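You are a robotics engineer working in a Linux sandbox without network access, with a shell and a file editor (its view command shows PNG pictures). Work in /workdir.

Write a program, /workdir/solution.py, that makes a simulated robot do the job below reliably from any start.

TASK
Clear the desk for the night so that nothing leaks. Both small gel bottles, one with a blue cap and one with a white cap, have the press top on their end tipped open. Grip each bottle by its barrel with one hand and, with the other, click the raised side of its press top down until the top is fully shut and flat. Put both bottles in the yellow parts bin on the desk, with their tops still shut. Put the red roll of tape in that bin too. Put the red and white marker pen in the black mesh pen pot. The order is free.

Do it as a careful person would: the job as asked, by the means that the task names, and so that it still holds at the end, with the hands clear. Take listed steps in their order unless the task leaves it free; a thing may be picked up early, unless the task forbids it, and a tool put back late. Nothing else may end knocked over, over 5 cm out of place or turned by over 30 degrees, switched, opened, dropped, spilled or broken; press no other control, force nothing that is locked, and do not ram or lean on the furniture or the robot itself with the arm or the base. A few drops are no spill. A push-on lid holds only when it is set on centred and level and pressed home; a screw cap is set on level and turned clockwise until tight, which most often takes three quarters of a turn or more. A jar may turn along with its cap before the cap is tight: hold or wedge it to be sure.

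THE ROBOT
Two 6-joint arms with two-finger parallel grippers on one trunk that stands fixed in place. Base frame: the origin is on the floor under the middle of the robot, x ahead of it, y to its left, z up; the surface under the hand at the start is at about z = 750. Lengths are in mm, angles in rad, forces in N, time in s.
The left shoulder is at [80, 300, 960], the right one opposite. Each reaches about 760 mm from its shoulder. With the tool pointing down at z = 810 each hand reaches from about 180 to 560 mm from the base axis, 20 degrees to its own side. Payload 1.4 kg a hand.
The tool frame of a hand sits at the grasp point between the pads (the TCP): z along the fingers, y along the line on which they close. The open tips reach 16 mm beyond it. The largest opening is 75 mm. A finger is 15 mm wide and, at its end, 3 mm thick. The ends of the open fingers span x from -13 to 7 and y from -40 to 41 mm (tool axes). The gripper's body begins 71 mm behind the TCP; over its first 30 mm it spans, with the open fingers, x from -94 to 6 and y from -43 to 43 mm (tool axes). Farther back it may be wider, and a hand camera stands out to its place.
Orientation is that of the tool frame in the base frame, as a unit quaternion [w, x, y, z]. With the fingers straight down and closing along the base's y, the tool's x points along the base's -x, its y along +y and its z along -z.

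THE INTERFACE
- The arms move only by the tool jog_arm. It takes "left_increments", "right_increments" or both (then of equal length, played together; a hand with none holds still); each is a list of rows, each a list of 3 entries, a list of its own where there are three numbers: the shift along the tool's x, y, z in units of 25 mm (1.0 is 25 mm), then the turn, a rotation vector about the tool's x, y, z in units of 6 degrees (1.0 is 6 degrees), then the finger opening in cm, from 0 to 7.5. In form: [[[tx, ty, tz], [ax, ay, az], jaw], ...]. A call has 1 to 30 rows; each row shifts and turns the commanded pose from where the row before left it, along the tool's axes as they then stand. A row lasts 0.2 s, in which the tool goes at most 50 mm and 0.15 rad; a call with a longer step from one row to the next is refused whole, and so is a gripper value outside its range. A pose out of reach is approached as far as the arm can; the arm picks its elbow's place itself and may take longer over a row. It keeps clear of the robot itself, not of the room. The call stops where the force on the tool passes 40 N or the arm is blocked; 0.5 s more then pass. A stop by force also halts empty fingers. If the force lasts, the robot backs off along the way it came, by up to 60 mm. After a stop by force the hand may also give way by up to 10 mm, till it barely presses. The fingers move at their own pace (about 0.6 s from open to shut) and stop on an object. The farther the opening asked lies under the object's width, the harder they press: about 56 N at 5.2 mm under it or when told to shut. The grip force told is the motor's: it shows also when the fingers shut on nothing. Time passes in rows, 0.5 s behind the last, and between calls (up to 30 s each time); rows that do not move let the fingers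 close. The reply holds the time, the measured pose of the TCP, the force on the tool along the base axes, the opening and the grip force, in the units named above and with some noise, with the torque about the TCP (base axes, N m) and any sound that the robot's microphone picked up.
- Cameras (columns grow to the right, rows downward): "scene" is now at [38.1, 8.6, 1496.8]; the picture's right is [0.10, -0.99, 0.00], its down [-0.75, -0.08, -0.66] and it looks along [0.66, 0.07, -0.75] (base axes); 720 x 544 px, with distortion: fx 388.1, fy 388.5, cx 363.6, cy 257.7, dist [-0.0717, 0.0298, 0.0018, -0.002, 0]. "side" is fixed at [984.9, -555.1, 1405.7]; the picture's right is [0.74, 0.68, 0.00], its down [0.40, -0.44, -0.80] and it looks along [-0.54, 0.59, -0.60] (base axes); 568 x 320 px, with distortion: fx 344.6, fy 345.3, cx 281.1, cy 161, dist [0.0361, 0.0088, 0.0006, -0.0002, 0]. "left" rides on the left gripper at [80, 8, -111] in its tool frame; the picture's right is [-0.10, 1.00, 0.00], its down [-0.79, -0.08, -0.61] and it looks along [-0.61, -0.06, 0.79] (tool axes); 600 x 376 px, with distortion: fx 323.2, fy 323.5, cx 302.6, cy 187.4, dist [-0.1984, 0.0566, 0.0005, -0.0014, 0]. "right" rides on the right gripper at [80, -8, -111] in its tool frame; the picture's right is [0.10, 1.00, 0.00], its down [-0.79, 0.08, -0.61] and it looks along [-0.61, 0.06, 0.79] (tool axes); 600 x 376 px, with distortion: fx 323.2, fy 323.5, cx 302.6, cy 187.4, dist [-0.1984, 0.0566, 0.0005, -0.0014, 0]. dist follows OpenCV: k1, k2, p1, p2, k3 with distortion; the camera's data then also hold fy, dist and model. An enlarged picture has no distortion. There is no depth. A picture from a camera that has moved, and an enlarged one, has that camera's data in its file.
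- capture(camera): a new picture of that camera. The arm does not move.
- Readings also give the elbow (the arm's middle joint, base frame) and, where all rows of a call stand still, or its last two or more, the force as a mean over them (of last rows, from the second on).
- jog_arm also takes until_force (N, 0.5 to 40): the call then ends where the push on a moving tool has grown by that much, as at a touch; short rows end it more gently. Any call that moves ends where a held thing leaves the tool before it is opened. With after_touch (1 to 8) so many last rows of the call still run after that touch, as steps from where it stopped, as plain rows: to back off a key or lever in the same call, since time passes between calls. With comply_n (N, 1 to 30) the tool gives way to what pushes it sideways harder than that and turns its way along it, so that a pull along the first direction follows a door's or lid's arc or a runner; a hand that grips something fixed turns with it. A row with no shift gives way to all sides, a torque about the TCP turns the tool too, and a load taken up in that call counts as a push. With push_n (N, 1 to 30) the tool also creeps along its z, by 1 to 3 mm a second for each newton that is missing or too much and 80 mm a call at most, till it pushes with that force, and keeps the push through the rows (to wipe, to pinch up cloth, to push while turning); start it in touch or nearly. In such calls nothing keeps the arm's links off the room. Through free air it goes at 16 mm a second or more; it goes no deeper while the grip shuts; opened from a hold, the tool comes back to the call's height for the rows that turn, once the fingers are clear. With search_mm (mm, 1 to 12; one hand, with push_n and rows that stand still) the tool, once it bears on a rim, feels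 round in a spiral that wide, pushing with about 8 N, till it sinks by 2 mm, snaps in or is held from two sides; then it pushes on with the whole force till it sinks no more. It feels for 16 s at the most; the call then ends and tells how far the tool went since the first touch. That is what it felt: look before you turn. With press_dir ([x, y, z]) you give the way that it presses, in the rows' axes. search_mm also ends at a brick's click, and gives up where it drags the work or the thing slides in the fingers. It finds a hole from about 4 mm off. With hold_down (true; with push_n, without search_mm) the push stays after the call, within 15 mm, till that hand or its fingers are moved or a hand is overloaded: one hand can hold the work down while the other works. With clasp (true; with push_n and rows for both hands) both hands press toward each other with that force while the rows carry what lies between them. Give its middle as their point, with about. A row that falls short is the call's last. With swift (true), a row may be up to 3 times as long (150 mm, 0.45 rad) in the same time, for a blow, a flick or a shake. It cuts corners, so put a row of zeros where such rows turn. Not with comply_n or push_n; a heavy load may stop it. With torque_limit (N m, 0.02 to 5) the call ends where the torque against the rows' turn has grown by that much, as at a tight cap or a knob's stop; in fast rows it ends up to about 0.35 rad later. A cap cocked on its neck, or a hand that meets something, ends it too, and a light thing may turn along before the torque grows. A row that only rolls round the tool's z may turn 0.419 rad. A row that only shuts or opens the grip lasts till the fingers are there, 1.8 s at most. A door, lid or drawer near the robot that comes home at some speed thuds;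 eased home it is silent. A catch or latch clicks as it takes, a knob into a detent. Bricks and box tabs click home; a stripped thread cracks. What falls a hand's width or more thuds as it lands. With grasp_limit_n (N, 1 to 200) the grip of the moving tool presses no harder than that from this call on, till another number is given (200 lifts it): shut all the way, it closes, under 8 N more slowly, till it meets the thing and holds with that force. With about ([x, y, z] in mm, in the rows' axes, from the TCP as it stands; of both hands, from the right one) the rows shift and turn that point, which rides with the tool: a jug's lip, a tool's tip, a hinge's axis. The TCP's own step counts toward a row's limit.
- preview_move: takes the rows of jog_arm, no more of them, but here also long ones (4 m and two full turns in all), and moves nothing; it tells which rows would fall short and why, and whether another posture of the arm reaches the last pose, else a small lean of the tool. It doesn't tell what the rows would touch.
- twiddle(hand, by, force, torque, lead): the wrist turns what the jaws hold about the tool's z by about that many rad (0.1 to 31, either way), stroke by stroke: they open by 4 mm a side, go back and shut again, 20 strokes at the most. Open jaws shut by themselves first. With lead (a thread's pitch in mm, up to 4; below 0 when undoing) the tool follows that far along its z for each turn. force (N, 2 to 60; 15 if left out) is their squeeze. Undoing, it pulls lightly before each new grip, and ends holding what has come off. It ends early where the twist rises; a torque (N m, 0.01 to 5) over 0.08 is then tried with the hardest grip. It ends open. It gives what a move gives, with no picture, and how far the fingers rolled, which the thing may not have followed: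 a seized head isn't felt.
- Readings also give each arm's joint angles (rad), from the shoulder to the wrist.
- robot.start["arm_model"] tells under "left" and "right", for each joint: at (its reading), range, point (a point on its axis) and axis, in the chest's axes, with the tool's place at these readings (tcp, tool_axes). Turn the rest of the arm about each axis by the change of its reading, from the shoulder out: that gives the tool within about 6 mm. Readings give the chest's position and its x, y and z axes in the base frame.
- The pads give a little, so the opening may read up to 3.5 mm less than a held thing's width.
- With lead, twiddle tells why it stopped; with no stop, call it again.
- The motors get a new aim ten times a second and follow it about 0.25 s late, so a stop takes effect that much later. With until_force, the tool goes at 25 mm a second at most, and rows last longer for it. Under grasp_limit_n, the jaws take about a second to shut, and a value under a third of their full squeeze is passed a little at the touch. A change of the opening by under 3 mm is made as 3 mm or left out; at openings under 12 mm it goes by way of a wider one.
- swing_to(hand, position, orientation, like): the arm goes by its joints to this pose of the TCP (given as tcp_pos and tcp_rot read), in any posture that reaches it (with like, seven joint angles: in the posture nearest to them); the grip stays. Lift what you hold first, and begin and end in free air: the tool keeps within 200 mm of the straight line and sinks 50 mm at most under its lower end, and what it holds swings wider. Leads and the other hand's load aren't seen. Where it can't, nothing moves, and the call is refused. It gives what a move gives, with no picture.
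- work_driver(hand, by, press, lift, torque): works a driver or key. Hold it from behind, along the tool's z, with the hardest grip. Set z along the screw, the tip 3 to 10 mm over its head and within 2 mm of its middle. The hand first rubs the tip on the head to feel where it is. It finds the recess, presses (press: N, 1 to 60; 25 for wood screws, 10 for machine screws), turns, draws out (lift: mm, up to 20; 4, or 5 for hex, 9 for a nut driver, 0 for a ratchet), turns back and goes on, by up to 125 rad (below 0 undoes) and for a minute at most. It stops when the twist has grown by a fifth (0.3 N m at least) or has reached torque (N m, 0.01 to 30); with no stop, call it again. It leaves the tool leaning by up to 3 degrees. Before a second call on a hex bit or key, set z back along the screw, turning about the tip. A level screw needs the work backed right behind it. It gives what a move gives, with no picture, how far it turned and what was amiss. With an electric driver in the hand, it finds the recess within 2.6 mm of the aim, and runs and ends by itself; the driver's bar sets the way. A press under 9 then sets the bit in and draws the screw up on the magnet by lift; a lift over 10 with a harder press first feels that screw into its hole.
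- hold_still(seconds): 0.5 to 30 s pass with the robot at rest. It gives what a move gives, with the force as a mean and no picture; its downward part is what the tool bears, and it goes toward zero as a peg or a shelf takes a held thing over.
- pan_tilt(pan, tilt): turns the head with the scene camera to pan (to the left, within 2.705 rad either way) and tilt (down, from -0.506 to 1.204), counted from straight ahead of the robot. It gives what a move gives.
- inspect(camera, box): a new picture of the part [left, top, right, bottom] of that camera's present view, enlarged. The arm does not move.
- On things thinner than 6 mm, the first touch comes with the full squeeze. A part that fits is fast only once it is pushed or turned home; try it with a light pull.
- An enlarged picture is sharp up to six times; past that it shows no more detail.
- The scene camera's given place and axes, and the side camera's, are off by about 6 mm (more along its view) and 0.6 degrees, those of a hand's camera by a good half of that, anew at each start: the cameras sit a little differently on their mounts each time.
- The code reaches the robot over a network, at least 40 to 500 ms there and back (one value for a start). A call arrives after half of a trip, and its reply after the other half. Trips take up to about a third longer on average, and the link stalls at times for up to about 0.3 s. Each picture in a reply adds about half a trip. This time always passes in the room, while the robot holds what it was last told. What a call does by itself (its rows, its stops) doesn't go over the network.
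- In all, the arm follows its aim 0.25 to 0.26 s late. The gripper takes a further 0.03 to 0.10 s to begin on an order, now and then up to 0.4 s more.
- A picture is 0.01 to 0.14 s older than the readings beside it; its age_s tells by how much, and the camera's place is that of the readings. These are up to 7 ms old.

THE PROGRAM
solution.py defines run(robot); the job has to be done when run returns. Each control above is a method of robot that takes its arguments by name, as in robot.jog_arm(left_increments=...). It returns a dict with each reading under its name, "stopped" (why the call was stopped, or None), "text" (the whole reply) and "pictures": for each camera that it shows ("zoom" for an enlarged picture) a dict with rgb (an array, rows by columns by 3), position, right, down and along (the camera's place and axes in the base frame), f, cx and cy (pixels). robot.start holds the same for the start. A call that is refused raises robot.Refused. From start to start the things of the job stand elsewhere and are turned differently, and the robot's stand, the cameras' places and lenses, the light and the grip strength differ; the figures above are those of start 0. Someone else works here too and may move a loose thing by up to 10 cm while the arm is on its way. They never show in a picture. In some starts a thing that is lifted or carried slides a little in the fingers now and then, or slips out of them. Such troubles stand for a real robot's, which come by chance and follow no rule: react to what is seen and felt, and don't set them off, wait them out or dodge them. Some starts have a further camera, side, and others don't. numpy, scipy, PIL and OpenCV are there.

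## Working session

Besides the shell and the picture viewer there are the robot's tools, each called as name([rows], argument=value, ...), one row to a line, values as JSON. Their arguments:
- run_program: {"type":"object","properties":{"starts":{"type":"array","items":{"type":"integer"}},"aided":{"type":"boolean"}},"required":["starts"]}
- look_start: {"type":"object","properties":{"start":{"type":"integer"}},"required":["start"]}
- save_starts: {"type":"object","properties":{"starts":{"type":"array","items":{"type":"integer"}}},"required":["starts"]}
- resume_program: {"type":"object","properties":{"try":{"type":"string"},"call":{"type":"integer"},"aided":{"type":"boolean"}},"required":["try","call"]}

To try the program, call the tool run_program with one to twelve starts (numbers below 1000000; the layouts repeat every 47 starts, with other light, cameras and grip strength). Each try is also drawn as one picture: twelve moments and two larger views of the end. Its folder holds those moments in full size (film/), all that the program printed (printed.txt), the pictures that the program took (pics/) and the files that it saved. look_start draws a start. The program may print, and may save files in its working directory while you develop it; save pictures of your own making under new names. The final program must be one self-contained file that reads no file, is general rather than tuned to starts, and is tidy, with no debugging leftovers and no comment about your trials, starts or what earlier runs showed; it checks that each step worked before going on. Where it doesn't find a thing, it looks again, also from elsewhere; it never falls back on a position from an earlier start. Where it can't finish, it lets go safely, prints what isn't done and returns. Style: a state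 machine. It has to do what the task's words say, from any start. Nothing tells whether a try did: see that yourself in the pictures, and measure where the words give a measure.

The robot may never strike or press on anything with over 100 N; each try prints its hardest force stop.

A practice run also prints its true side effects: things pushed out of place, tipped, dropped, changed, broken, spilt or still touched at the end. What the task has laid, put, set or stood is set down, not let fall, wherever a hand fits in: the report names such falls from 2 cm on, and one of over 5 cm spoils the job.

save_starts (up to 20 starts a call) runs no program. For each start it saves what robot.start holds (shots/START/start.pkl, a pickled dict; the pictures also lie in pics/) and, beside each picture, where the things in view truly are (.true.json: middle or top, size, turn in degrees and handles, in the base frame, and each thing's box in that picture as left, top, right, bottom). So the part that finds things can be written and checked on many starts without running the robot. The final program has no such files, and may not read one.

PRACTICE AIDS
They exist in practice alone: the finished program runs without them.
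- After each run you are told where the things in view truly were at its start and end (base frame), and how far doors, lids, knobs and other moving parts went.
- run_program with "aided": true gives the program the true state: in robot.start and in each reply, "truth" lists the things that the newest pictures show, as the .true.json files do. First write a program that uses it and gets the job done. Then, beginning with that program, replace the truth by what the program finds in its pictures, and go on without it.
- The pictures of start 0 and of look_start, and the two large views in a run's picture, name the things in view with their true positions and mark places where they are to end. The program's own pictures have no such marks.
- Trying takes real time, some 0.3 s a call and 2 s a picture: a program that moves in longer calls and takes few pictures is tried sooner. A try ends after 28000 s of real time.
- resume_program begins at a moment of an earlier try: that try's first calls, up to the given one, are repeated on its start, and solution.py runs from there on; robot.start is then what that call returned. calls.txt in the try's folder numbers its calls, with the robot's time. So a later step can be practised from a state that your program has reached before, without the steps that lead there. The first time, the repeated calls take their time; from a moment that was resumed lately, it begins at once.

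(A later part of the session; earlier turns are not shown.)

```bash
cd /workdir && cat src/a_kin.py src/b_arm.py
```

```text
import copy
import math
from collections import defaultdict, namedtuple
from contextlib import suppress
from itertools import combinations

import cv2
import numpy as np
from scipy.linalg import block_diag
from scipy.ndimage import map_coordinates
from scipy.spatial import cKDTree
from scipy.spatial.distance import cdist
from scipy.spatial.transform import Rotation

DESK = 750.0
UP = np.array([0.0, 0.0, 1.0])


class Trouble(Exception):
    """A step did not work out; the state machine decides what to do next."""


# ---------------------------------------------------------------- geometry

def unit(v):
    v = np.asarray(v, float)
    return v / (np.linalg.norm(v, axis=-1, keepdims=True) + 1e-12)


def wrap(angle):
    return (angle + np.pi) % (2 * np.pi) - np.pi


def frame(position=(0, 0, 0), rotation=np.eye(3)):
    """4x4 pose(s) from position(s) and rotation matrices."""
    position, rotation = np.asarray(position, float), np.asarray(rotation, float)
    pose = np.zeros(np.broadcast_shapes(position.shape[:-1], rotation.shape[:-2]) + (4, 4))
    pose[..., :3, :3], pose[..., :3, 3], pose[..., 3, 3] = rotation, position, 1
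    return pose


def spin(axis, angle):
    """Rotation matrices about the axis "x", "y" or "z"."""
    angle = np.asarray(angle, float)
    i, j, k = {"x": (0, 1, 2), "y": (1, 2, 0), "z": (2, 0, 1)}[axis]
    matrix = np.zeros(angle.shape + (3, 3))
    matrix[..., i, i] = 1
    matrix[..., j, j] = matrix[..., k, k] = np.cos(angle)
    matrix[..., k, j], matrix[..., j, k] = np.sin(angle), -np.sin(angle)
    return matrix


def pointing(heading, pitch, roll=0.0):
    """Tool axes: down, raised by pitch toward heading, then rolled."""
    return spin("z", heading) @ spin("y", np.pi - np.asarray(pitch)) @ spin("z", roll)


def inverse(pose):
    back = np.swapaxes(pose[..., :3, :3], -1, -2)
    return frame(-(back @ pose[..., :3, 3:])[..., 0], back)


def carry(pose, points):
    """Points of a pose's own frame in the base frame."""
    return points @ np.swapaxes(pose[..., :3, :3], -1, -2) + pose[..., None, :3, 3]


def shifted(pose, shift):
    return frame(pose[..., :3, 3] + shift, pose[..., :3, :3])


def nudged(pose, twist):
    """The pose shifted and turned about its own origin, in base axes."""
    return frame(pose[:3, 3] + twist[:3], Rotation.from_rotvec(twist[3:]).as_matrix() @ pose[:3, :3])


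def twist_between(a, b):
    return np.r_[b[:3, 3] - a[:3, 3], Rotation.from_matrix(b[:3, :3] @ a[:3, :3].T).as_rotvec()]


def yaw_of(pose):
    return np.arctan2(pose[..., 1, 0], pose[..., 0, 0])


# -------------------------------------------------------------- kinematics

SIDE = {"left": 1.0, "right": -1.0}
UPPER_ARM, FOREARM, WRIST, HAND, HAND_OFFSET, ELBOW_BEND = 264.0, 252.3, 74.0, 166.3, 44.1, 0.24
JOINT_STOPS = np.array([[-1.7, 1.7], [-1.5, 2.03], [0.38, 3.0],
                        [-1.52, 1.52], [0.25, 2.89], [-2.04, 2.04]])
JOINT_RANGE = JOINT_STOPS + np.outer([0.05, 0.05, 0.09, 0.04, 0.05, 0.05], [1, -1])


def shoulder(side):
    return np.array([60.0, 300.0 * SIDE[side], 960.0])


def joints_for(side, pose):
    """Joint angles for tool pose(s); out of reach, the elbow comes out overstretched."""
    s = SIDE[side]
    x, y, z = pose[..., :3, 0], pose[..., :3, 1], pose[..., :3, 2]
    d = pose[..., :3, 3] - HAND * z - HAND_OFFSET * x - shoulder(side)
    heading = np.arctan2(d[..., 1], d[..., 0])
    out = np.stack([np.cos(heading), np.sin(heading), 0 * heading], -1)
    across = np.cross(UP, out)
    slope = np.arctan2((z * out).sum(-1), z[..., 2])
    slope = np.where(slope < -1.0, slope + 2 * np.pi, slope)
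    r = np.hypot(d[..., 0], d[..., 1]) - 20 - WRIST * np.sin(slope)
    h = d[..., 2] - WRIST * np.cos(slope)
    stretch = (r * r + h * h - UPPER_ARM ** 2 - FOREARM ** 2) / (2 * UPPER_ARM * FOREARM)
    bend = np.arccos(np.clip(stretch, -1, 1)) - 2 * np.maximum(stretch - 1, 0)
    lift = np.arctan2(r, h) - np.arctan2(FOREARM * np.sin(bend), UPPER_ARM + FOREARM * np.cos(bend))
    below = out * np.cos(slope)[..., None] - UP * np.sin(slope)[..., None]
    return np.stack([-s * heading, lift, bend + ELBOW_BEND, slope - lift - bend - ELBOW_BEND,
                     np.pi / 2 + s * np.arcsin(np.clip((z * across).sum(-1), -1, 1)),
                     s * np.arctan2((y * below).sum(-1), (x * below).sum(-1))], -1)


def skeleton(side, q):
    """Tool pose(s), and shoulder, elbow, wrist, hand pivot and wrist motor."""
    s = SIDE[side]
    q = np.moveaxis(np.asarray(q, float), -1, 0)[..., None]
    out = np.concatenate([np.cos(q[0]), -s * np.sin(q[0]), 0 * q[0]], -1)

    def way(angle):
        return out * np.sin(angle) + UP * np.cos(angle)

    top = shoulder(side) + 20 * out
    elbow = top + UPPER_ARM * way(q[1])
    wrist = elbow + FOREARM * way(q[1] + q[2] - ELBOW_BEND)
    slope = q[1] + q[2] + q[3]
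    pivot = wrist + WRIST * way(slope)
    z = way(slope) * np.sin(q[4]) - s * np.cross(UP, out) * np.cos(q[4])
    below = way(slope + np.pi / 2)
    x = below * np.cos(q[5]) - s * np.cross(z, below) * np.sin(q[5])
    pose = frame(pivot + HAND * z + HAND_OFFSET * x, np.stack([x, np.cross(z, x), z], -1))
    return pose, np.stack([top, elbow, wrist, pivot, pivot - 55 * below], -2)


def tool_pose(side, q):
    return skeleton(side, q)[0]


def jacobian(side, q):
    here = tool_pose(side, q)
    return np.stack([twist_between(here, there) for there in tool_pose(side, q + 1e-5 * np.eye(6))], 1) / 1e-5


def joint_room(q):
    """How far the joints are inside their working range (negative: outside)."""
    return np.minimum(q - JOINT_RANGE[:, 0], JOINT_RANGE[:, 1] - q).min(-1)


# --------------------------------------------------------------- arm motion

WIDEST_JAW = 75.0
TRAIL = np.array([0.003, 0.013, 0.004, 0.004, 0.0045, 0.003])
DEAD_BAND = 0.0015
STIFFNESS = np.array([200.0, 200.0, 200.0, 40.0, 40.0, 40.0]) * 1000
PRESS_STEP, MOST_PRESS_LOAD = 2.5, 22.0


class Arm:
    """One arm, steered in true joint angles: the readings plus their estimated errors.

    Each joint trails its aim by its friction, so the aim leads by a trail that is learnt for each direction.
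    """

    def __init__(self, robot, side, errors):
        self.robot, self.side, self.errors = robot, side, errors
        self.other = self.load = None
        self.jaw, self.clicks = WIDEST_JAW, 0
        self.note(robot.start)
        self.aim = self.first_read = self.read
        self.trail = np.array([TRAIL, -TRAIL])
        self.lens = View(robot.start["pictures"][side], side)
        self.mount = inverse(self.pose) @ self.lens.read

    # ---- where it is

    def note(self, reply):
        self.read = np.delete(np.array(reply[self.side + "_joint angles"], float), 2)
        self.width, self.force = reply[self.side + "_grip_width"], reply[self.side + "_force"]

    def base_shift(self, errors):
        """The shift that goes with the joints' errors, as the tool's place is read about right at the start."""
        true, read = tool_pose(self.side, np.array([self.first_read + errors[:6], self.first_read]))
        return read[:3, 3] - true[:3, 3] + errors[6:9]

    @property
    def offsets(self):
        return self.errors[:6]

    @property
    def q(self):
        return self.read + self.offsets

    @property
    def pose(self):
        return self.pose_at(self.q)

    def pose_at(self, q):
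        return shifted(tool_pose(self.side, q), self.base_shift(self.errors))

    def joints_for(self, pose):
        return joints_for(self.side, shifted(pose, -self.base_shift(self.errors)))

    def balls(self, q, jaw):
        return arm_balls(self.side, q, jaw) + [*self.base_shift(self.errors), 0]

    def room(self, q):
        return joint_room(q - self.offsets)

    def miss(self, goal):
        span = twist_between(self.pose, goal)
        return max(np.linalg.norm(span[:3]), 80 * np.linalg.norm(span[3:]))

    # ---- calls to the robot

    def call(self, control, **arguments):
        """Call the robot and take its readings; returns why the arm fell short, if it did."""
        reply = control(**arguments)
        self.note(reply)
        self.other.note(reply)
        self.clicks += "click" in reply["text"]
        return reply["stopped"] or ("out of reach" if "out of reach" in reply["text"] else None)

    def swing(self, aim):
        pose = tool_pose(self.side, aim)
        x, y, z, w = Rotation.from_matrix(pose[:3, :3]).as_quat().tolist()
        stop = self.call(self.robot.swing_to, hand=self.side, position=pose[:3, 3].tolist(),
                         orientation=[w, x, y, z], like=np.insert(aim, 2, 0).tolist())
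        self.aim = aim
        return stop

    def relax(self):
        """Aim at where the arm is, so that it pushes on nothing and rows start from a known pose."""
        self.aim = np.clip(self.read, *JOINT_STOPS.T)
        with suppress(self.robot.Refused):
            self.swing(self.aim)

    def check(self, stop):
        if stop:
            self.relax()
            raise Trouble(f"the {self.side} arm was stopped: {stop}")

    def rows(self, aims):
        """jog_arm rows through the aims."""
        rows = []
        for last, aim in zip([self.aim, *aims], aims):
            for count in range(1, 200):
                poses = tool_pose(self.side, np.linspace(last, aim, count + 1))
                moves = inverse(poses[:-1]) @ poses[1:]
                shifts, turns = moves[:, :3, 3], Rotation.from_matrix(moves[:, :3, :3]).as_rotvec()
                if np.linalg.norm(shifts, axis=1).max() < 48 and np.linalg.norm(turns, axis=1).max() < 0.145:
                    break
            rows += [[(shift / 25).tolist(), (np.degrees(turn) / 6).tolist(), self.jaw / 10]
                     for shift, turn in zip(shifts, turns)]
        return rows

    def jog(self, aims):
        rows = self.rows(aims)
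        for i in range(0, len(rows), 30):
            self.check(self.call(self.robot.jog_arm, **{self.side + "_increments": rows[i:i + 30]}))
        self.aim = aims[-1]

    def fingers(self, opening, squeeze=200.0):
        """Open or shut the fingers; a call that ends early is repeated."""
        self.jaw = min(opening, WIDEST_JAW)
        rows = {self.side + "_increments": self.rows([self.aim] * 2)}
        for _ in range(3):
            if not self.call(self.robot.jog_arm, grasp_limit_n=squeeze, **rows):
                break

    # ---- moves

    def drag(self, q):
        """The shoulder's friction grows with the reach."""
        reach = np.linalg.norm(tool_pose(self.side, q)[:2, 3] - shoulder(self.side)[:2])
        return np.array([1, 0.5 + reach / 750, 1, 1, 1, 1])

    def lead(self, path):
        """Aims that make the joints follow a path."""
        aims, aim, last = [], self.aim, self.q
        for q in path:
            moving = np.abs(q - last) > DEAD_BAND
            aim = np.where(moving, q - self.offsets + np.where(q > last, *self.trail) * self.drag(q), aim)
            last = np.where(moving, q, last)
            aims.append(np.clip(aim, *JOINT_STOPS.T))
        return aims

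    def step(self, q, free=True):
        """A short, exact move; in free air it also shows how far the joints trail."""
        need, aim = q - self.q, self.lead([q])[0]
        try:
            self.check(self.swing(aim))
        except self.robot.Refused:
            self.jog([aim])
        lag = (self.aim - self.read) / self.drag(q)
        for trail, way in zip(self.trail, (1, -1)):
            trail += 0.5 * free * (way * need > DEAD_BAND) * (way * np.clip(way * lag, -TRAIL, 3 * TRAIL) - trail)

    def follow(self, path):
        """A long move along a joint path."""
        self.jog(self.lead(path))
        self.step(path[-1], free=False)

    def line(self, goals, stride):
        """Joint path of straight moves of the tool through one pose or several."""
        poses = [self.pose]
        for goal in np.reshape(goals, (-1, 4, 4)):
            start = poses[-1]
            span = twist_between(start, goal)
            count = 1 + int(max(np.linalg.norm(span[:3]), 300 * np.linalg.norm(span[3:])) / stride)
            poses += [nudged(start, span * (i + 1) / count) for i in range(count)]
        return self.joints_for(np.array(poses[1:]))

    def glide(self, goal, within=np.inf, stride=30.0, free=True):
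        """Go straight to a pose in steps and close in on it, but only once where the hand may touch something."""
        for q in self.line(goal, stride):
            self.step(q, free)
        for _ in range(3 if free else 1):
            if self.miss(goal) > within:
                self.step(self.joints_for(goal), free)
        return self.miss(goal)

    def press(self, goal, way):
        """Lower the tool onto a pose and push on, harder and harder, until something clicks.

        The height by which the tool stays behind becomes a load on the joints that pushes along way, so it doesn't skid.
        """
        clicks, level, aside, load = self.clicks, self.pose[2, 3], np.zeros(2), 0.0
        while self.clicks == clicks and load < MOST_PRESS_LOAD and self.pose[2, 3] > goal[2, 3] - 9:
            here = self.pose[:3, 3]
            level = min(level, here[2]) - PRESS_STEP - max(here[2] - level, 0) / 4
            aside = np.clip(aside + 0.3 * (goal[:2, 3] - here[:2]), -4, 4)
            q = self.joints_for(frame([*(goal[:2, 3] + aside), here[2] - PRESS_STEP], goal[:3, :3]))
            slopes = jacobian(self.side, q)[:3]
            push = slopes.T @ way / STIFFNESS
            load = (level + PRESS_STEP - here[2]) / (slopes @ push)[2]
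            trail = np.where(q > self.q, *self.trail) * self.drag(q) * np.tanh(np.abs(q - self.q) / DEAD_BAND)
            if self.swing(np.clip(q - self.offsets + trail + load * push, *JOINT_STOPS.T)):
                break
        self.relax()
```

```bash
cd /workdir && cat src/c_shapes.py src/f_plan.py
```

```text
# ------------------------------------------------------ shapes and clearance

BOTTLE_HALF_HEIGHT, CAP_TOP, CAP_RADIUS = 44.5, 57.0, 11.5
FINGER_PROFILE = ((16, -5, 3), (8, -12, 4.5), (0, -18, 6.5), (-10, -25, 10), (-20, -34, 14),
                  (-33, -55, 25), (-46, -94, 36), (-58, -94, 36))
FINGERTIP = np.array([[x, y, 16.0] for x in (-4.0, 5.5) for y in (-2.0, 2.0)])


def hand_balls(side, jaw):
    """The hand as balls (x, y, z, radius) in the tool frame."""
    balls = []
    for z, edge, thick in FINGER_PROFILE:
        for s in (1, -1):
            if z > -15:
                balls += [(x, s * (jaw / 2 + thick), z, 0) for x in np.linspace(7, edge, 2 + (z < 5))]
                balls += [(x, s * jaw / 2, z, 0) for x in (7, edge)]
            else:
                r = thick / 2
                balls += [(x, s * (jaw / 2 + r), z, r) for x in np.linspace(10 - r, edge + r - 3, 4)]
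    balls += [(x, y, -70, 15) for x in np.linspace(-82, -6, 5) for y in (-33, -11, 11, 33)]
    balls += [(-44, 0, z, 33) for z in (-100, -125, -150)]
    balls += [(x, 8 * SIDE[side], -116, 9) for x in range(-4, 70, 12)] + [(86, 8 * SIDE[side], -116, 20)]
    return np.array(balls, float)


def moved_balls(pose, balls):
    points = carry(pose, balls[:, :3])
    return np.concatenate([points, np.broadcast_to(balls[:, 3:], points.shape[:-1] + (1,))], -1)


def arm_balls(side, q, jaw):
    """The whole arm as balls in the base frame."""
    pose, joints = skeleton(side, q)
    top, elbow, wrist, pivot, motor = np.moveaxis(joints, -2, 0)
    centres = [top + (elbow - top) * t for t in (0, 0.25, 0.5, 0.75, 1)]
    centres += [elbow + (wrist - elbow) * t for t in (0.2, 0.4, 0.6, 0.8, 1)] + [pivot, motor]
    centres = np.stack(centres, -2)
    radii = np.broadcast_to(np.array([50.0] * 5 + [42.0] * 5 + [40.0, 38.0])[:, None], centres.shape[:-1] + (1,))
    return np.concatenate([moved_balls(pose, hand_balls(side, jaw)), np.concatenate([centres, radii], -1)], -2)


def gap_between(balls, others):
    """Least distance from each set of balls to the matching set of others."""
    a, b = balls[..., :3] - others[..., :1, :3], others[..., :3] - others[..., :1, :3]
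    square = (a * a).sum(-1)[..., None] + (b * b).sum(-1)[..., None, :] - 2 * a @ np.swapaxes(b, -1, -2)
    return (np.sqrt(np.maximum(square, 0)) - balls[..., 3:] - others[..., None, :, 3]).min((-1, -2))


def prism_distance(points, prism):
    """Signed distance to an upright prism with rounded corners, hollow if it has a wall."""
    x, y, half_x, half_y, corner, low, high, wall = prism
    dx, dy = np.abs(points[:, 0] - x) - half_x + corner, np.abs(points[:, 1] - y) - half_y + corner
    flat = np.hypot(np.maximum(dx, 0), np.maximum(dy, 0)) + np.minimum(np.maximum(dx, dy), 0) - corner
    if wall:
        flat = np.abs(flat + wall / 2) - wall / 2
    tall = np.maximum(low - points[:, 2], points[:, 2] - high)
    return np.hypot(np.maximum(flat, 0), np.maximum(tall, 0)) + np.minimum(np.maximum(flat, tall), 0)


def ring_of_balls(radius, z, size, count):
    return [(radius * math.cos(a), radius * math.sin(a), z, size) for a in np.arange(count) * 2 * np.pi / count]


TRUNK = [(-100, 0, 270, 440, 0, 0, 858, 0), (60, 300, 56, 56, 56, 0, 1000, 0), (60, -300, 56, 56, 56, 0, 1000, 0)]
PRISMS = {
    "bottle": [(0, 0, 19, 12.5, 10, -44.5, 31, 0), (0, 0, 11.5, 11.5, 11.5, 31, 60, 0)],
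    "tape": [(0, 0, 31, 31, 31, -9.5, 9.5, 15)],
    "marker": [(0, 0, 67.5, 9.5, 4, -9, 10, 0)],
    "pot": [(0, 0, 40, 40, 40, -49, 49, 3)],
    "bin": [(71.5, 0, 3.5, 117.5, 0, -62.5, 62.5, 0), (-71.5, 0, 3.5, 117.5, 0, -62.5, 62.5, 0),
            (0, 114.5, 75, 3, 0, -62.5, 62.5, 0), (0, 110, 75, 7.5, 0, 52, 62.5, 0),
            (0, -114.5, 75, 3, 0, -62.5, 5, 0)],
}
SOLIDS = {**PRISMS, "pot": [(0, 0, 40, 40, 40, -49, 49, 0)], "bin": [(0, 0, 75, 117.5, 0, -62.5, 62.5, 0)]}
BALLS = {kind: np.array(balls, float) for kind, balls in {
    "bottle": [(x, 0, z, 12.5) for x in (-7, 7) for z in (-32, -15, 2, 19)] + [(0, 0, 46, 12)],
    "tape": ring_of_balls(22, 0, 9.5, 14),
    "marker": [(x, 0, 0, 9) for x in np.linspace(-58.5, 58.5, 12)],
    "pot": ring_of_balls(25, -34, 15, 8) + ring_of_balls(25, 34, 15, 8),
    "bin": [(x, y, z, 12) for z in (-50.5, 0, 50.5) for x in np.linspace(-64, 64, 7)
            for y in np.linspace(-107, 107, 11) if abs(x) > 63 or abs(y) > 106],
}.items()}
REST_HEIGHT = {"bottle": 44.5, "tape": 9.5, "marker": 9.0, "pot": 49.0, "bin": 62.5}
LYING_HEIGHT = 12.5
CONTAINER_FLOOR = DESK + 4.0
CLUTTER_HEIGHT = 55.0
MAP_CORNER, MAP_CELL, MAP_CELLS = np.array([100.0, -600.0]), 4.0, (240, 320)
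ROOMY = 30.0


def trunk_gap(balls):
    """Clearance of each ball of a flat list from the robot's base plate and the columns on it."""
    gap = np.full(len(balls), ROOMY)
    near = np.flatnonzero(balls[:, 0] - balls[:, 3] < 220)
    gap[near] = np.min([prism_distance(balls[near], prism) for prism in TRUNK], 0) - balls[near, 3] - 6
    return np.where(balls[:, 3] < 45, gap, ROOMY)


def map_cells(points):
    cells = np.rint((points[..., :2] - MAP_CORNER) / MAP_CELL).astype(int)
    return np.clip(cells[..., 0], 0, MAP_CELLS[0] - 1), np.clip(cells[..., 1], 0, MAP_CELLS[1] - 1)


def map_points():
    return np.concatenate([MAP_CORNER + MAP_CELL * np.moveaxis(np.indices(MAP_CELLS), 0, -1),
                           np.full(MAP_CELLS + (1,), DESK)], -1)


def map_distance(cells):
    """For each marked cell of a map, the distance to the nearest unmarked one."""
    return np.minimum(cv2.distanceTransform(cells, cv2.DIST_L2, 5), 1000) * MAP_CELL


def distance_to(prisms, pose, balls):
    """Distance of each ball of a flat list to a thing; exact up to ROOMY."""
    reach = max(math.hypot(abs(p[0]) + p[2], abs(p[1]) + p[3], max(-p[5], p[6])) for p in prisms)
    offset = balls[:, :3] - pose[:3, 3]
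    near = np.flatnonzero(np.einsum("ij,ij->i", offset, offset) < (reach + ROOMY + balls[:, 3]) ** 2)
    local = offset[near] @ pose[:3, :3]
    distance = np.full(len(balls), ROOMY)
    distance[near] = np.min([prism_distance(local, p) for p in prisms], 0) - balls[near, 3]
    return distance


# ----------------------------------------------------------------- planning

IMPOSSIBLE = 1000.0
APPROACH = 55.0
PRESS_LEVERS = (6.5, 8.5, 4.5)

# A way to hold a thing: the opening before the grip and after it, the squeeze, and the width while it is held.
Hold = namedtuple("Hold", "name open free squeeze least most")
BY_CAP = Hold("cap", 48.0, 38.0, 20.0, 19.0, 27.0)
BY_FACES = Hold("barrel", 50.0, 50.0, 12.0, 20.0, 31.0)
BY_FLANKS = Hold("flanks", 60.0, 52.0, 20.0, 31.0, 42.0)
BY_WALL = Hold("wall", 40.0, 35.0, 25.0, 10.0, 19.0)
ACROSS = Hold("across", 75.0, 75.0, 20.0, 55.0, 66.0)
BY_SHAFT = Hold("shaft", 42.0, 36.0, 25.0, 13.0, 22.0)
BY_RIM = {"bin": Hold("rim", 44.0, 30.0, 50.0, 0.8, 16.0), "pot": Hold("rim", 30.0, 20.0, 20.0, 0.5, 9.0)}

# A pick and place: the tool at and before the grip, at and above the release, and the thing at rest.
Move = namedtuple("Move", "arm thing hold cost take before spot put above rest")
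# A slide over the desk: the tool at and before the pinch, and the tool and the container on the way.
Slide = namedtuple("Slide", "arm thing hold cost take before hand track")
# A place to shut a bottle: the holding tool at and before the grip, the bottle's pose, the pressing tool's axes.
Station = namedtuple("Station", "arm thing hold cost take before stand turn")


def holds_for(thing):
    if thing.held:
        return [thing.hold]
    return {"bottle": [BY_CAP, BY_FLANKS][:1 + abs(thing.tip)], "tape": [BY_WALL, ACROSS], "marker": [BY_SHAFT]}[thing.kind]


def park_pose(arm):
    return frame([380, 400 * SIDE[arm.side], 1060], pointing(0.26 * SIDE[arm.side], 0.61))


def search(cost, bounds, rng, first=12000, rounds=7, brood=10, hints=()):
    """Random search that closes in on the cheapest parameters; returns them and their cost."""
    low, high = np.array(bounds, float).T
    trials = rng.uniform(low, high, (first, len(low)))
    trials[:1 + len(hints)] = np.clip([(low + high) / 2, *hints], low, high)
    costs = cost(trials)
    for i in range(rounds):
        best = np.argsort(costs)[:20]
        parents = np.repeat(trials[best], brood, 0)
        change = rng.normal(size=parents.shape) * (rng.random(parents.shape) < 0.5)
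        children = np.clip(parents + change * (high - low) * 0.13 * 0.78 ** i, low, high)
        trials, costs = np.vstack([trials[best], children]), np.r_[costs[best], cost(children)]
    best = costs.argmin()
    return trials[best:best + 1], float(costs[best])


def barrier(lack, slope):
    """No cost while nothing is lacking, else prohibitive and growing."""
    return np.where(lack > 0, IMPOSSIBLE + slope * lack, 0.0)


def staged(cheap, dear, most=350):
    """Add a slow cost to the best candidates of a quick one; the rest count as impossible."""
    chosen = np.argsort(cheap)[:most]
    chosen = chosen[cheap[chosen] < IMPOSSIBLE]
    total = cheap + 4 * IMPOSSIBLE
    if len(chosen):
        total[chosen] = cheap[chosen] + dear(chosen)
    return total


def way_out(pose, upward, length, count):
    """Poses on a straight line away from tool poses, between backward (0) and upward (1)."""
    way = unit(upward[:, None] * UP - (1 - upward[:, None]) * pose[:, :3, 2])
    along = np.linspace(0, 1, count)[:, None] * (way * np.reshape(length(way), (-1, 1)))[:, None]
    return shifted(pose[:, None], along)


def lowest(pose, balls):
    return (pose[..., 2, :3] @ balls[:, :3].T - balls[:, 3]).min(-1) + pose[..., 2, 3]


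def rim_of(container):
    return DESK + 2 * REST_HEIGHT[container.kind] if container else DESK


def refined(q):
    """Sequences of postures (..., steps, 6) with a further posture in each gap."""
    twice = np.repeat(q, 2, -2)
    return (twice[..., 1:, :] + twice[..., :-1, :]) / 2


def tilt_of(pose):
    return np.arccos(np.clip(pose[..., 2, 2], -1, 1))


class Planner:
    """Finds poses and paths that keep the joints in range and the arms off everything."""

    def __init__(self, world):
        self.world = world
        self.rng = np.random.default_rng(0)
        self.found = defaultdict(list)

    def search_again(self, task, cost, bounds, *effort):
        """A search that also tries what was found for the same kind of task before."""
        x, price = search(cost, bounds, self.rng, *effort, hints=self.found[task][-12:])
        self.found[task].append(x[0])
        return x, price

    @staticmethod
    def joint_cost(arm, q):
        """Cost of sequences of postures (..., steps, 6) for coming near a joint's end."""
        room = arm.room(q).min(-1)
        return barrier(-room, 500) + 120 * np.maximum(0.2 - room, 0)

    def gaps(self, balls, skip=(), near=(), other=None, hollow=()):
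        """Clearances of ball sets (..., n, 4): desk, trunk, the other arm if given, things, clutter.

        Things that are near by intent need less room; containers count as solid unless they are named as hollow.
        """
        shape, flat = balls.shape[:-1], balls.reshape(-1, 4)
        low = np.flatnonzero(flat[:, 2] - flat[:, 3] < DESK + 170)
        some = flat[low]
        bottom = some[:, 2] - some[:, 3]

        def least(chosen, distance):
            full = np.full(len(flat), ROOMY)
            full[chosen] = np.minimum(distance, ROOMY)
            return full.reshape(shape).min(-1)

        gaps = [least(low, 2 * (bottom - DESK) + 12), least(slice(None), trunk_gap(flat))]
        if other:
            theirs = other.balls(other.q, other.width)
            close = np.flatnonzero(((flat[:, :3] > theirs[:, :3].min(0) - 130)
                                    & (flat[:, :3] < theirs[:, :3].max(0) + 130)).all(1))
            between = (cdist(flat[close, :3], theirs[:, :3]) - theirs[:, 3]).min(1) - flat[close, 3]
            gaps.append(least(close, between - 14))
        for thing in self.world.standing():
            if thing not in skip:
                distance = distance_to((PRISMS if thing in hollow else SOLIDS)[thing.kind], thing.pose, some)
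                gaps.append(least(low, distance + 6 * (thing in near)))
        gaps.append(least(low, np.maximum(self.world.clutter[map_cells(some)] - some[:, 3],
                                          bottom - DESK - CLUTTER_HEIGHT)))
        return np.stack(gaps, -1)

    @staticmethod
    def crowding(gaps, need=6.0):
        """Cost of clearances (..., steps, obstacles); clutter is only guessed, so it forbids nothing."""
        tight = ((ROOMY - np.maximum(gaps, 0)) / 6) ** 2
        return (barrier(need - gaps[..., :-1].min((-1, -2)), 10) + tight.max(-2).sum(-1) + tight.mean(-2).sum(-1)
                + 8 * np.clip(5 - gaps[..., -1].min(-1), 0, 25))

    @staticmethod
    def body(arm, q, jaw, thing=None, grip=None):
        """Balls of an arm and of the thing that it holds, whose pose in the tool frame is grip."""
        if thing is None:
            return arm.balls(q, jaw)
        held = arm.pose_at(q) @ (thing.grip if grip is None else grip)
        return np.concatenate([arm.balls(q, jaw), moved_balls(held, BALLS[thing.kind])], -2)

    # ---- free paths

    def path(self, arm, goal):
        """A joint path to the goal posture through two points on the way."""
        start, load, jaw = arm.q, arm.load, max(arm.width, arm.jaw)
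        travel = np.linalg.norm(np.diff(arm.balls(np.linspace(start, goal, 6), jaw)[..., :3], axis=0), axis=-1)
        count = int(np.clip(travel.sum(0).max() / 75, 2, 12))

        def postures(x):
            corners = np.linspace(start, goal, 4) + np.pad(x.reshape(-1, 2, 6), ((0, 0), (1, 1), (0, 0)))
            part = np.arange(1, count + 1)[:, None] / count
            return (corners[:, :-1, None] + np.diff(corners, axis=1)[:, :, None] * part).reshape(len(x), -1, 6)

        def cost(x):
            q = postures(x)
            ends = min(arm.room(np.array([start, goal])).min(), 0)
            cheap = barrier(ends - 0.005 - arm.room(q).min(-1), 500) + 6 * (x * x).sum(1) ** 0.5
            if load and load.kind == "bottle":
                tilts = tilt_of(arm.pose_at(q) @ load.grip)
                cheap += 150 * np.maximum(tilts.max(1) - np.maximum(tilts[:, 0], tilts[:, -1]) - 0.2, 0)

            def dear(i):
                gaps = self.gaps(self.body(arm, q[i], jaw, load), other=arm.other)
                return self.crowding(np.minimum(gaps + relief, ROOMY), 8.0) + 3 * np.mean(
                    ((ROOMY - np.minimum(gaps, ROOMY)) / 6) ** 2, 1).sum(-1)
            return staged(cheap, dear, 60)

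        end_gaps = self.gaps(self.body(arm, np.array([start, goal]), jaw, load), other=arm.other)
        steps = np.arange(1, 3 * count + 1)[:, None]
        relief = np.maximum(np.maximum(ROOMY - end_gaps[0], 0) * 0.5 ** (steps - 1),
                            np.maximum(ROOMY - end_gaps[1], 0) * 0.5 ** (3 * count - steps))
        best = np.zeros((1, 12))
        price = cost(best)[0]
        spread = np.tile([0.25, 0.55, 0.55, 0.55, 0.35, 0.4], 2)
< truncated lines 315-341 >
...spin("z", x[:, 3]) @ arm.pose[:3, :3] @ spin("y", x[:, 4])
            return arm.joints_for(frame(park_pose(arm)[:3, 3] + x[:, :3], turn))[:, None]

        def cost(x):
            q = postures(x)
            cheap = self.joint_cost(arm, q) + np.linalg.norm(x * [1, 1, 1, 60, 400], axis=1) / 10
            return staged(cheap, lambda i: self.crowding(self.gaps(self.body(arm, q[i], arm.width, arm.load))), 100)

        bounds = [(-60, 160), (-90, 90), (-120, 20), (-3.3, 3.3), (-0.7, 0.7)]
        return postures(search(cost, bounds, self.rng, 3000, 4)[0])[0, 0]

    def fits(self, move):
        """Whether a held thing can be taken straight from above to the release pose of a corrected move."""
        arm, way = move.arm, move.above[:3, 3] - move.put[:3, 3]
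        q = arm.joints_for(shifted(move.put, np.linspace(0, 1, 9)[:, None] * way))
        gaps = self.gaps(self.body(arm, q, move.hold.free, move.thing), hollow=[move.spot.container])
        return arm.room(q).min() > -0.025 and gaps[:, :-1].min() > 3

    # ---- grips

    @staticmethod
    def grips(thing, hold, x):
        """Tool poses that grip a thing, and their cost, from four numbers between -1 and 1."""
        a, b, c, d = x.T
        if thing.kind == "tape":
            pitch = 0.38 + 0.38 * b
            turn = pointing(3.3 * a, pitch)
            rim = thing.pose[:3, 3] + 9.5 * UP + 23.5 * (hold is BY_WALL) * np.sign(c)[:, None] * turn[:, :, 1]
            at_rim = np.c_[np.interp(pitch, [0, 0.35, 0.75], [-4.9, -2.4, -1.0]), 0 * pitch,
                           np.interp(pitch, [0, 0.35], [2.0, 4.5])]
            pose = frame(rim - (turn @ at_rim[..., None])[..., 0], turn)
            cost = 12 * pitch ** 2 + 40 * (hold is ACROSS)
        elif thing.kind == "bottle" and not thing.tip:
            pitch = 0.4 + 0.95 * b
            height = 35 + 16 * np.cos(pitch) + 7 * np.abs(np.sin(pitch))
            pose, cost = thing.pose @ frame(height[:, None] * UP, pointing(3.3 * a, pitch)), 6 * pitch ** 2
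        else:
            if thing.kind == "marker":
                axis = thing.pose[:3, 0] * np.where(d > 0, 1, -1)[:, None]
                along = 16 + 32 * np.abs(d)
                pitch, cost = 0.3 + 0.7 * b, 0.3 * np.abs(along - 36)
            else:
                axis = thing.pose[:3, 2] * np.ones((len(x), 1))
                along = 45 + 0 * d if hold is BY_CAP else -8 + 20 * d
                pitch, cost = 1.0 * b, 0 * d
            lean = 0.2 * a
            heading = np.arctan2(-axis[:, 1], -axis[:, 0])
            turn = spin("z", heading) @ spin("x", lean) @ pointing(0 * a, pitch, np.pi * (c > 0))
            pose = frame(thing.pose[:3, 3] + axis * along[:, None] - turn @ [0, 0, 6.0], turn)
            cost = cost + 10 * pitch ** 2 + 900 * lean ** 2
        fingers = hand_balls("left", hold.open)[:30]
        rise = np.maximum(DESK + 1 - lowest(pose, fingers), 0)
        return shifted(pose, rise[:, None] * UP), cost + barrier(rise - 6, 10)

    def move(self, arm, thing, hold, spot, effort=1, ignore=()):
        """Plan to take a thing, unless it is held already, to a spot."""
        shape = BALLS[thing.kind]
        reach = rim_of(thing.inside) + 25 - thing.pose[2, 3] if thing.inside else APPROACH

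        def build(x):
            if thing.held:
                take, cost = np.repeat((thing.pose @ inverse(thing.grip))[None], len(x), 0), 0.0
            else:
                take, cost = self.grips(thing, hold, x[:, :4])
            grip = inverse(take) @ thing.pose
            rest, rest_cost = spot.poses(thing, x[:, 6:], grip)
            depth = np.maximum(rim_of(spot.container) + 14 - lowest(rest, shape), 35)
            come = way_out(take, 0.6 * x[:, 4], lambda way: reach / np.maximum(way[:, 2], 0.65 if thing.inside else 1), 4)
            leave = way_out(rest @ inverse(grip), x[:, 5], lambda way: depth / np.maximum(way[:, 2], 0.65), 9)
            return come, leave, grip, rest, cost + rest_cost

        def cost(x):
            come, leave, grip, _, cheap = build(x)
            q_come = arm.joints_for(np.concatenate([come, shifted(come[:, :1], 30 * UP)], 1))
            q_leave = arm.joints_for(leave)
            cheap = cheap + self.joint_cost(arm, q_leave) + (0 if thing.held else self.joint_cost(arm, q_come))
            cheap += barrier(rim_of(spot.container) + 10 - lowest(leave[:, -1] @ grip, shape), 10)

            def dear(i):
                leaving = self.body(arm, q_leave[i], hold.free, thing, grip[i, None])
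                total = self.crowding(self.gaps(leaving, [thing], hollow=[spot.container]))
                total += barrier(4 - self.gaps(leaving[:, -1], [thing])[:, :-1].min(1), 10)
                if not thing.held:
                    total += self.crowding(self.gaps(arm.balls(q_come[i, :4], hold.open), ignore, [thing], None, [thing.inside]))
                    as_read = arm_balls(arm.side, q_come[i, 0] - arm.offsets, hold.open)
                    total += barrier(3 - trunk_gap(as_read.reshape(-1, 4)).reshape(len(i), -1).min(1), 10)
                return total
            return staged(cheap, dear)

        bounds = [(-1, 1)] * 4 + [(0, 1), (0.2, 1)] + spot.bounds(thing)
        x, price = self.search_again((arm, hold, type(spot)), cost, bounds, 12000 * effort, 6 + 2 * effort, 10 * effort)
        come, leave, _, rest, _ = build(x)
        return Move(arm, thing, hold, price, come[0, 0], come[0, -1], spot, leave[0, 0], leave[0, -1], rest[0])

    def slide(self, arm, thing, wish, ignore=()):
        """Plan to pinch the rim of a container and slide it to where wish(poses) is least.

        A wall that is pinched askew swings into line with the fingers as they close.
        """
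        hold, part = BY_RIM[thing.kind], np.linspace(0, 1, 7)[:, None]
        skip = [thing, *ignore, *(other for other in self.world.standing() if other.inside is thing)]

        def build(x):
            if thing.kind == "bin":
                back = np.abs(x[:, 0]) < 0.33
                rim = np.where(back[:, None], np.c_[42 * x[:, 1], 111 + 0 * back],
                               np.c_[71 * np.sign(x[:, 0]), 88 * x[:, 1]])
                heading = np.where(back, 0, np.pi / 2) + np.pi * (x[:, 2] > 0)
                askew = np.sign(x[:, 11]) * np.maximum(np.abs(x[:, 11]) - 0.4, 0) * ~back
                cost = 12.0 * back + 150 * np.abs(askew)
            else:
                rim = 39 * np.c_[np.cos(3.3 * x[:, 0]), np.sin(3.3 * x[:, 0])]
                heading, askew, cost = 3.3 * x[:, 0] + np.pi / 2 + np.pi * (x[:, 2] > 0), 0 * x[:, 0], 0.0
            height = REST_HEIGHT[thing.kind] - 20 + 16 * np.cos(x[:, 3]) + 7 * np.sin(x[:, 3])
            pinch = frame(np.c_[rim, height], pointing(heading, x[:, 3]))
            take = thing.pose @ frame(pinch[:, :3, 3], pointing(heading + askew, x[:, 3]))
            lined_up = take @ inverse(pinch)
            start = np.c_[lined_up[:, :2, 3], askew + yaw_of(thing.pose)]
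            end = x[:, 5:8] + [*thing.pose[:2, 3], yaw_of(thing.pose)]
            steps = start[:, None] + (end - start)[:, None] * part + 4 * part * (1 - part) * x[:, None, 8:11]
            track = resting(thing.kind, steps[..., 2], steps)
            cost = cost + np.linalg.norm(np.diff(steps * [1, 1, 90], axis=1), axis=-1).sum(1) / 8
            return way_out(take, x[:, 4], lambda way: 45, 3), track, pinch, cost

        def cost(x):
            come, track, pinch, cheap = build(x)
            hand = track @ pinch[:, None]
            leave = shifted(hand[:, -1:], (come[:, -1, :3, 3] - come[:, 0, :3, 3])[:, None])
            q = arm.joints_for(np.concatenate([come, hand, leave], 1))
            cheap = cheap + self.joint_cost(arm, q) + wish(track[:, -1])

            def dear(i):
                total = self.crowding(self.gaps(arm.balls(q[i, :3], hold.open), ignore, [thing], hollow=[thing]))
                total += self.crowding(self.gaps(arm.balls(refined(q[i, 3:]), hold.open), skip))
                walls = refined(moved_balls(track[i], BALLS[thing.kind]).swapaxes(1, 2)).swapaxes(1, 2)
                total += self.crowding((self.gaps(walls, skip) + relief)[..., 1:])
                return total + self.world.off_desk(thing.kind, track[i]).max(1)
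            return staged(cheap, dear, 200)

        relief = np.maximum(8 - self.gaps(moved_balls(thing.pose, BALLS[thing.kind]), skip), 0)
        bounds = [(-1, 1)] * 3 + [(0.2, 1.3), (0.4, 1), (-260, 260), (-260, 260), (-1.2, 1.2),
                                  (-70, 70), (-70, 70), (-0.4, 0.4), (-1.1, 1.1)]
        x, price = self.search_again((arm, thing), cost, bounds, 40000, 12)
        come, track, pinch, _ = build(x)
        return Slide(arm, thing, hold, price, come[0, 0], come[0, -1], track[0] @ pinch[0], track[0])

    def viewpoint(self, arm, target, wish):
        """Plan a posture high over the things from which the hand's camera sees a point."""
        def build(x):
            axes = pointing(x[:, 0], np.pi / 2 - x[:, 1], x[:, 2])
            camera = frame(target - axes[:, :, 2] * x[:, 3:4], axes @ spin("x", -x[:, 4]))
            return camera, arm.joints_for(camera @ inverse(arm.mount))

        def cost(x):
            camera, q = build(x)
            cheap = self.joint_cost(arm, q[:, None]) + wish(camera, q) + x[:, 3] / 12

            def dear(i):
                balls = arm.balls(q[i, None], WIDEST_JAW)
                low = (balls[:, 0, :, 2] - balls[:, 0, :, 3]).min(1)
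                return self.crowding(self.gaps(balls, other=arm.other), 25.0) + barrier(DESK + 150 - low, 5)
            return staged(cheap, dear, 200)

        x, price = search(cost, [(-3.3, 3.3), (0.5, 1.45), (-3.3, 3.3), (260, 460), (0.05, 0.3)], self.rng, 8000, 5)
        if price >= IMPOSSIBLE:
            raise Trouble(f"the {arm.side} hand has no way to look there")
        return build(x)[1][0]

    def station(self, holder, bottle, wish=None):
        """Plan a barrel grip and a press, where the bottle stands or, given a wish, on a new place."""
        presser = holder.other

        def build(x):
            stand = resting("bottle", x[:, 9], x[:, 7:10]) if wish else np.repeat(bottle.pose[None], len(x), 0)
            take = stand @ frame(x[:, 2:3] * UP, pointing(np.pi * (x[:, 0] > 0), x[:, 1], np.pi))
            turn = pointing(yaw_of(take @ frame(rotation=spin("y", -np.pi / 2))) + np.pi + x[:, 3], x[:, 4], x[:, 5])
            return stand, way_out(take, 0.5 * x[:, 6], lambda way: APPROACH, 3), self.press_pose(stand, turn)

        def cost(x):
            stand, come, press = build(x)
            q_hold = holder.joints_for(come)
            q_press = presser.joints_for(shifted(press[:, None], np.outer([-8, 10, 45], UP)))
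            cheap = self.joint_cost(holder, q_hold) + self.joint_cost(presser, q_press) + 8 * x[:, 4] ** 2
            sight = unit((press @ presser.mount)[:, :3, 3] - stand[:, :3, 3] - 35 * UP)
            edge = press[:, :3, 0]
            cheap += 30 * (sight * stand[:, :3, 1]).sum(1) ** 2
            cheap += 25 * ramp(np.abs(edge[:, 2]), 0.25, 0.1) * np.abs((edge * stand[:, :3, 1]).sum(1))
            if wish:
                cheap += wish(stand) + self.world.off_desk("bottle", stand)

            def dear(i):
                pressing = presser.balls(q_press[i], 0)
                total = self.crowding(self.gaps(holder.balls(q_hold[i], BY_FACES.open), [bottle]))
                total += self.crowding(self.gaps(pressing, [bottle]))
                total += self.crowding(self.gaps(moved_balls(stand[i, None], BALLS["bottle"]), [bottle])[..., 1:], 12.0)
                lack = (np.array([14, 24, 24]) - gap_between(pressing, holder.balls(q_hold[i, :1], 25))).max(1)
                return total + barrier(lack, 10) + 3 * np.maximum(lack + 12, 0)
            return staged(cheap, dear, 200)

        bounds = [(-1, 1), (0.65, 1.0), (0, 17), (-1.3, 1.3), (0.3, 1.0), (-3.6, 3.6), (0, 1),
                  (300, 640), (-230, 260), (-3.3, 3.3)]
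        x, price = self.search_again(holder, cost, bounds, 60000 if wish else 6000, 9)
        stand, come, press = build(x)
        return Station(holder, bottle, BY_FACES, price, come[0, 0], come[0, -1], stand[0], press[0, :3, :3])

    @staticmethod
    def press_pose(stand, turn, lever=PRESS_LEVERS[0]):
        """The tool pose whose shut fingertips touch the raised side of a top that lies flat."""
        corners = FINGERTIP @ np.swapaxes(turn, -1, -2)
        height = corners[..., 2:] - corners[..., 2:].min(-2, keepdims=True)
        weight = np.exp(-height / 1.5)
        tip = (corners * weight).sum(-2) / weight.sum(-2)
        tip[..., 2] = corners[..., 2].min(-1)
        return frame(carry(stand, np.array([[0, lever, CAP_TOP]]))[..., 0, :] - tip, turn)


class InBin:
    """Anywhere on the floor of the bin; flat things may be let go aslant, no higher than most_fall."""

    def __init__(self, container, most_fall):
        self.container, self.most_fall = container, most_fall

    def bounds(self, thing):
        return [(-50, 50), (-95, 95), (-3.3, 3.3), (-0.7, 0.7), (-0.7, 0.7), (0, self.most_fall), (-1, 1)]

    def poses(self, thing, x, grip):
        tip = thing.tip * (x[:, 6] > 0)
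        flat = (tip != 0) | (thing.kind == "tape")
        rest = resting(thing.kind, x[:, 2], carry(self.container.pose, x[:, :3] * [1, 1, 0]), tip, CONTAINER_FLOOR)
        pose = frame(rest[:, :3, 3], spin("x", x[:, 3] * flat) @ spin("y", x[:, 4] * flat) @ rest[:, :3, :3])
        fall = (CONTAINER_FLOOR + x[:, 5] - lowest(pose, BALLS[thing.kind])) * flat
        return shifted(pose, fall[:, None] * UP), 4 * fall + barrier(fall - self.most_fall - 0.5, 10)


class InPot:
    """Standing on the floor of the pot, with the end far from the fingers down."""

    def __init__(self, container):
        self.container = container

    def bounds(self, thing):
        return [(-14, 14), (-14, 14), (-3.3, 3.3), (-0.3, 0.3), (-0.3, 0.3)]

    def poses(self, thing, x, grip):
        up_end = np.sign(inverse(grip)[:, 0, 3])
        turn = spin("x", x[:, 3]) @ spin("y", x[:, 4]) @ spin("z", x[:, 2]) @ spin("y", -up_end * np.pi / 2)
        pose = frame(self.container.pose[:3, 3] + np.c_[x[:, :2], 0 * x[:, 0]], turn)
        pose[:, 2, 3] += CONTAINER_FLOOR + 2 - lowest(pose, BALLS[thing.kind])
        return pose, 60 * (x[:, 3] ** 2 + x[:, 4] ** 2)


class OnDesk:
    """Resting on a free part of the desk; wish(poses) prices the places."""

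    def __init__(self, world, wish, around=(480, 50, 0, 0), spread=(260, 330, 3.3, 1)):
        self.world, self.wish, self.container = world, wish, None
        self.around, self.spread = np.array(around, float), np.array(spread, float)

    def bounds(self, thing):
        return list(zip(self.around - self.spread, self.around + self.spread))

    def poses(self, thing, x, grip):
        tip = thing.tip * (x[:, 3] > 0)
        pose = resting(thing.kind, x[:, 2], x[:, :3], tip)
        return pose, self.wish(pose) + self.world.off_desk(thing.kind, pose) + 150 * np.abs(tip)
```

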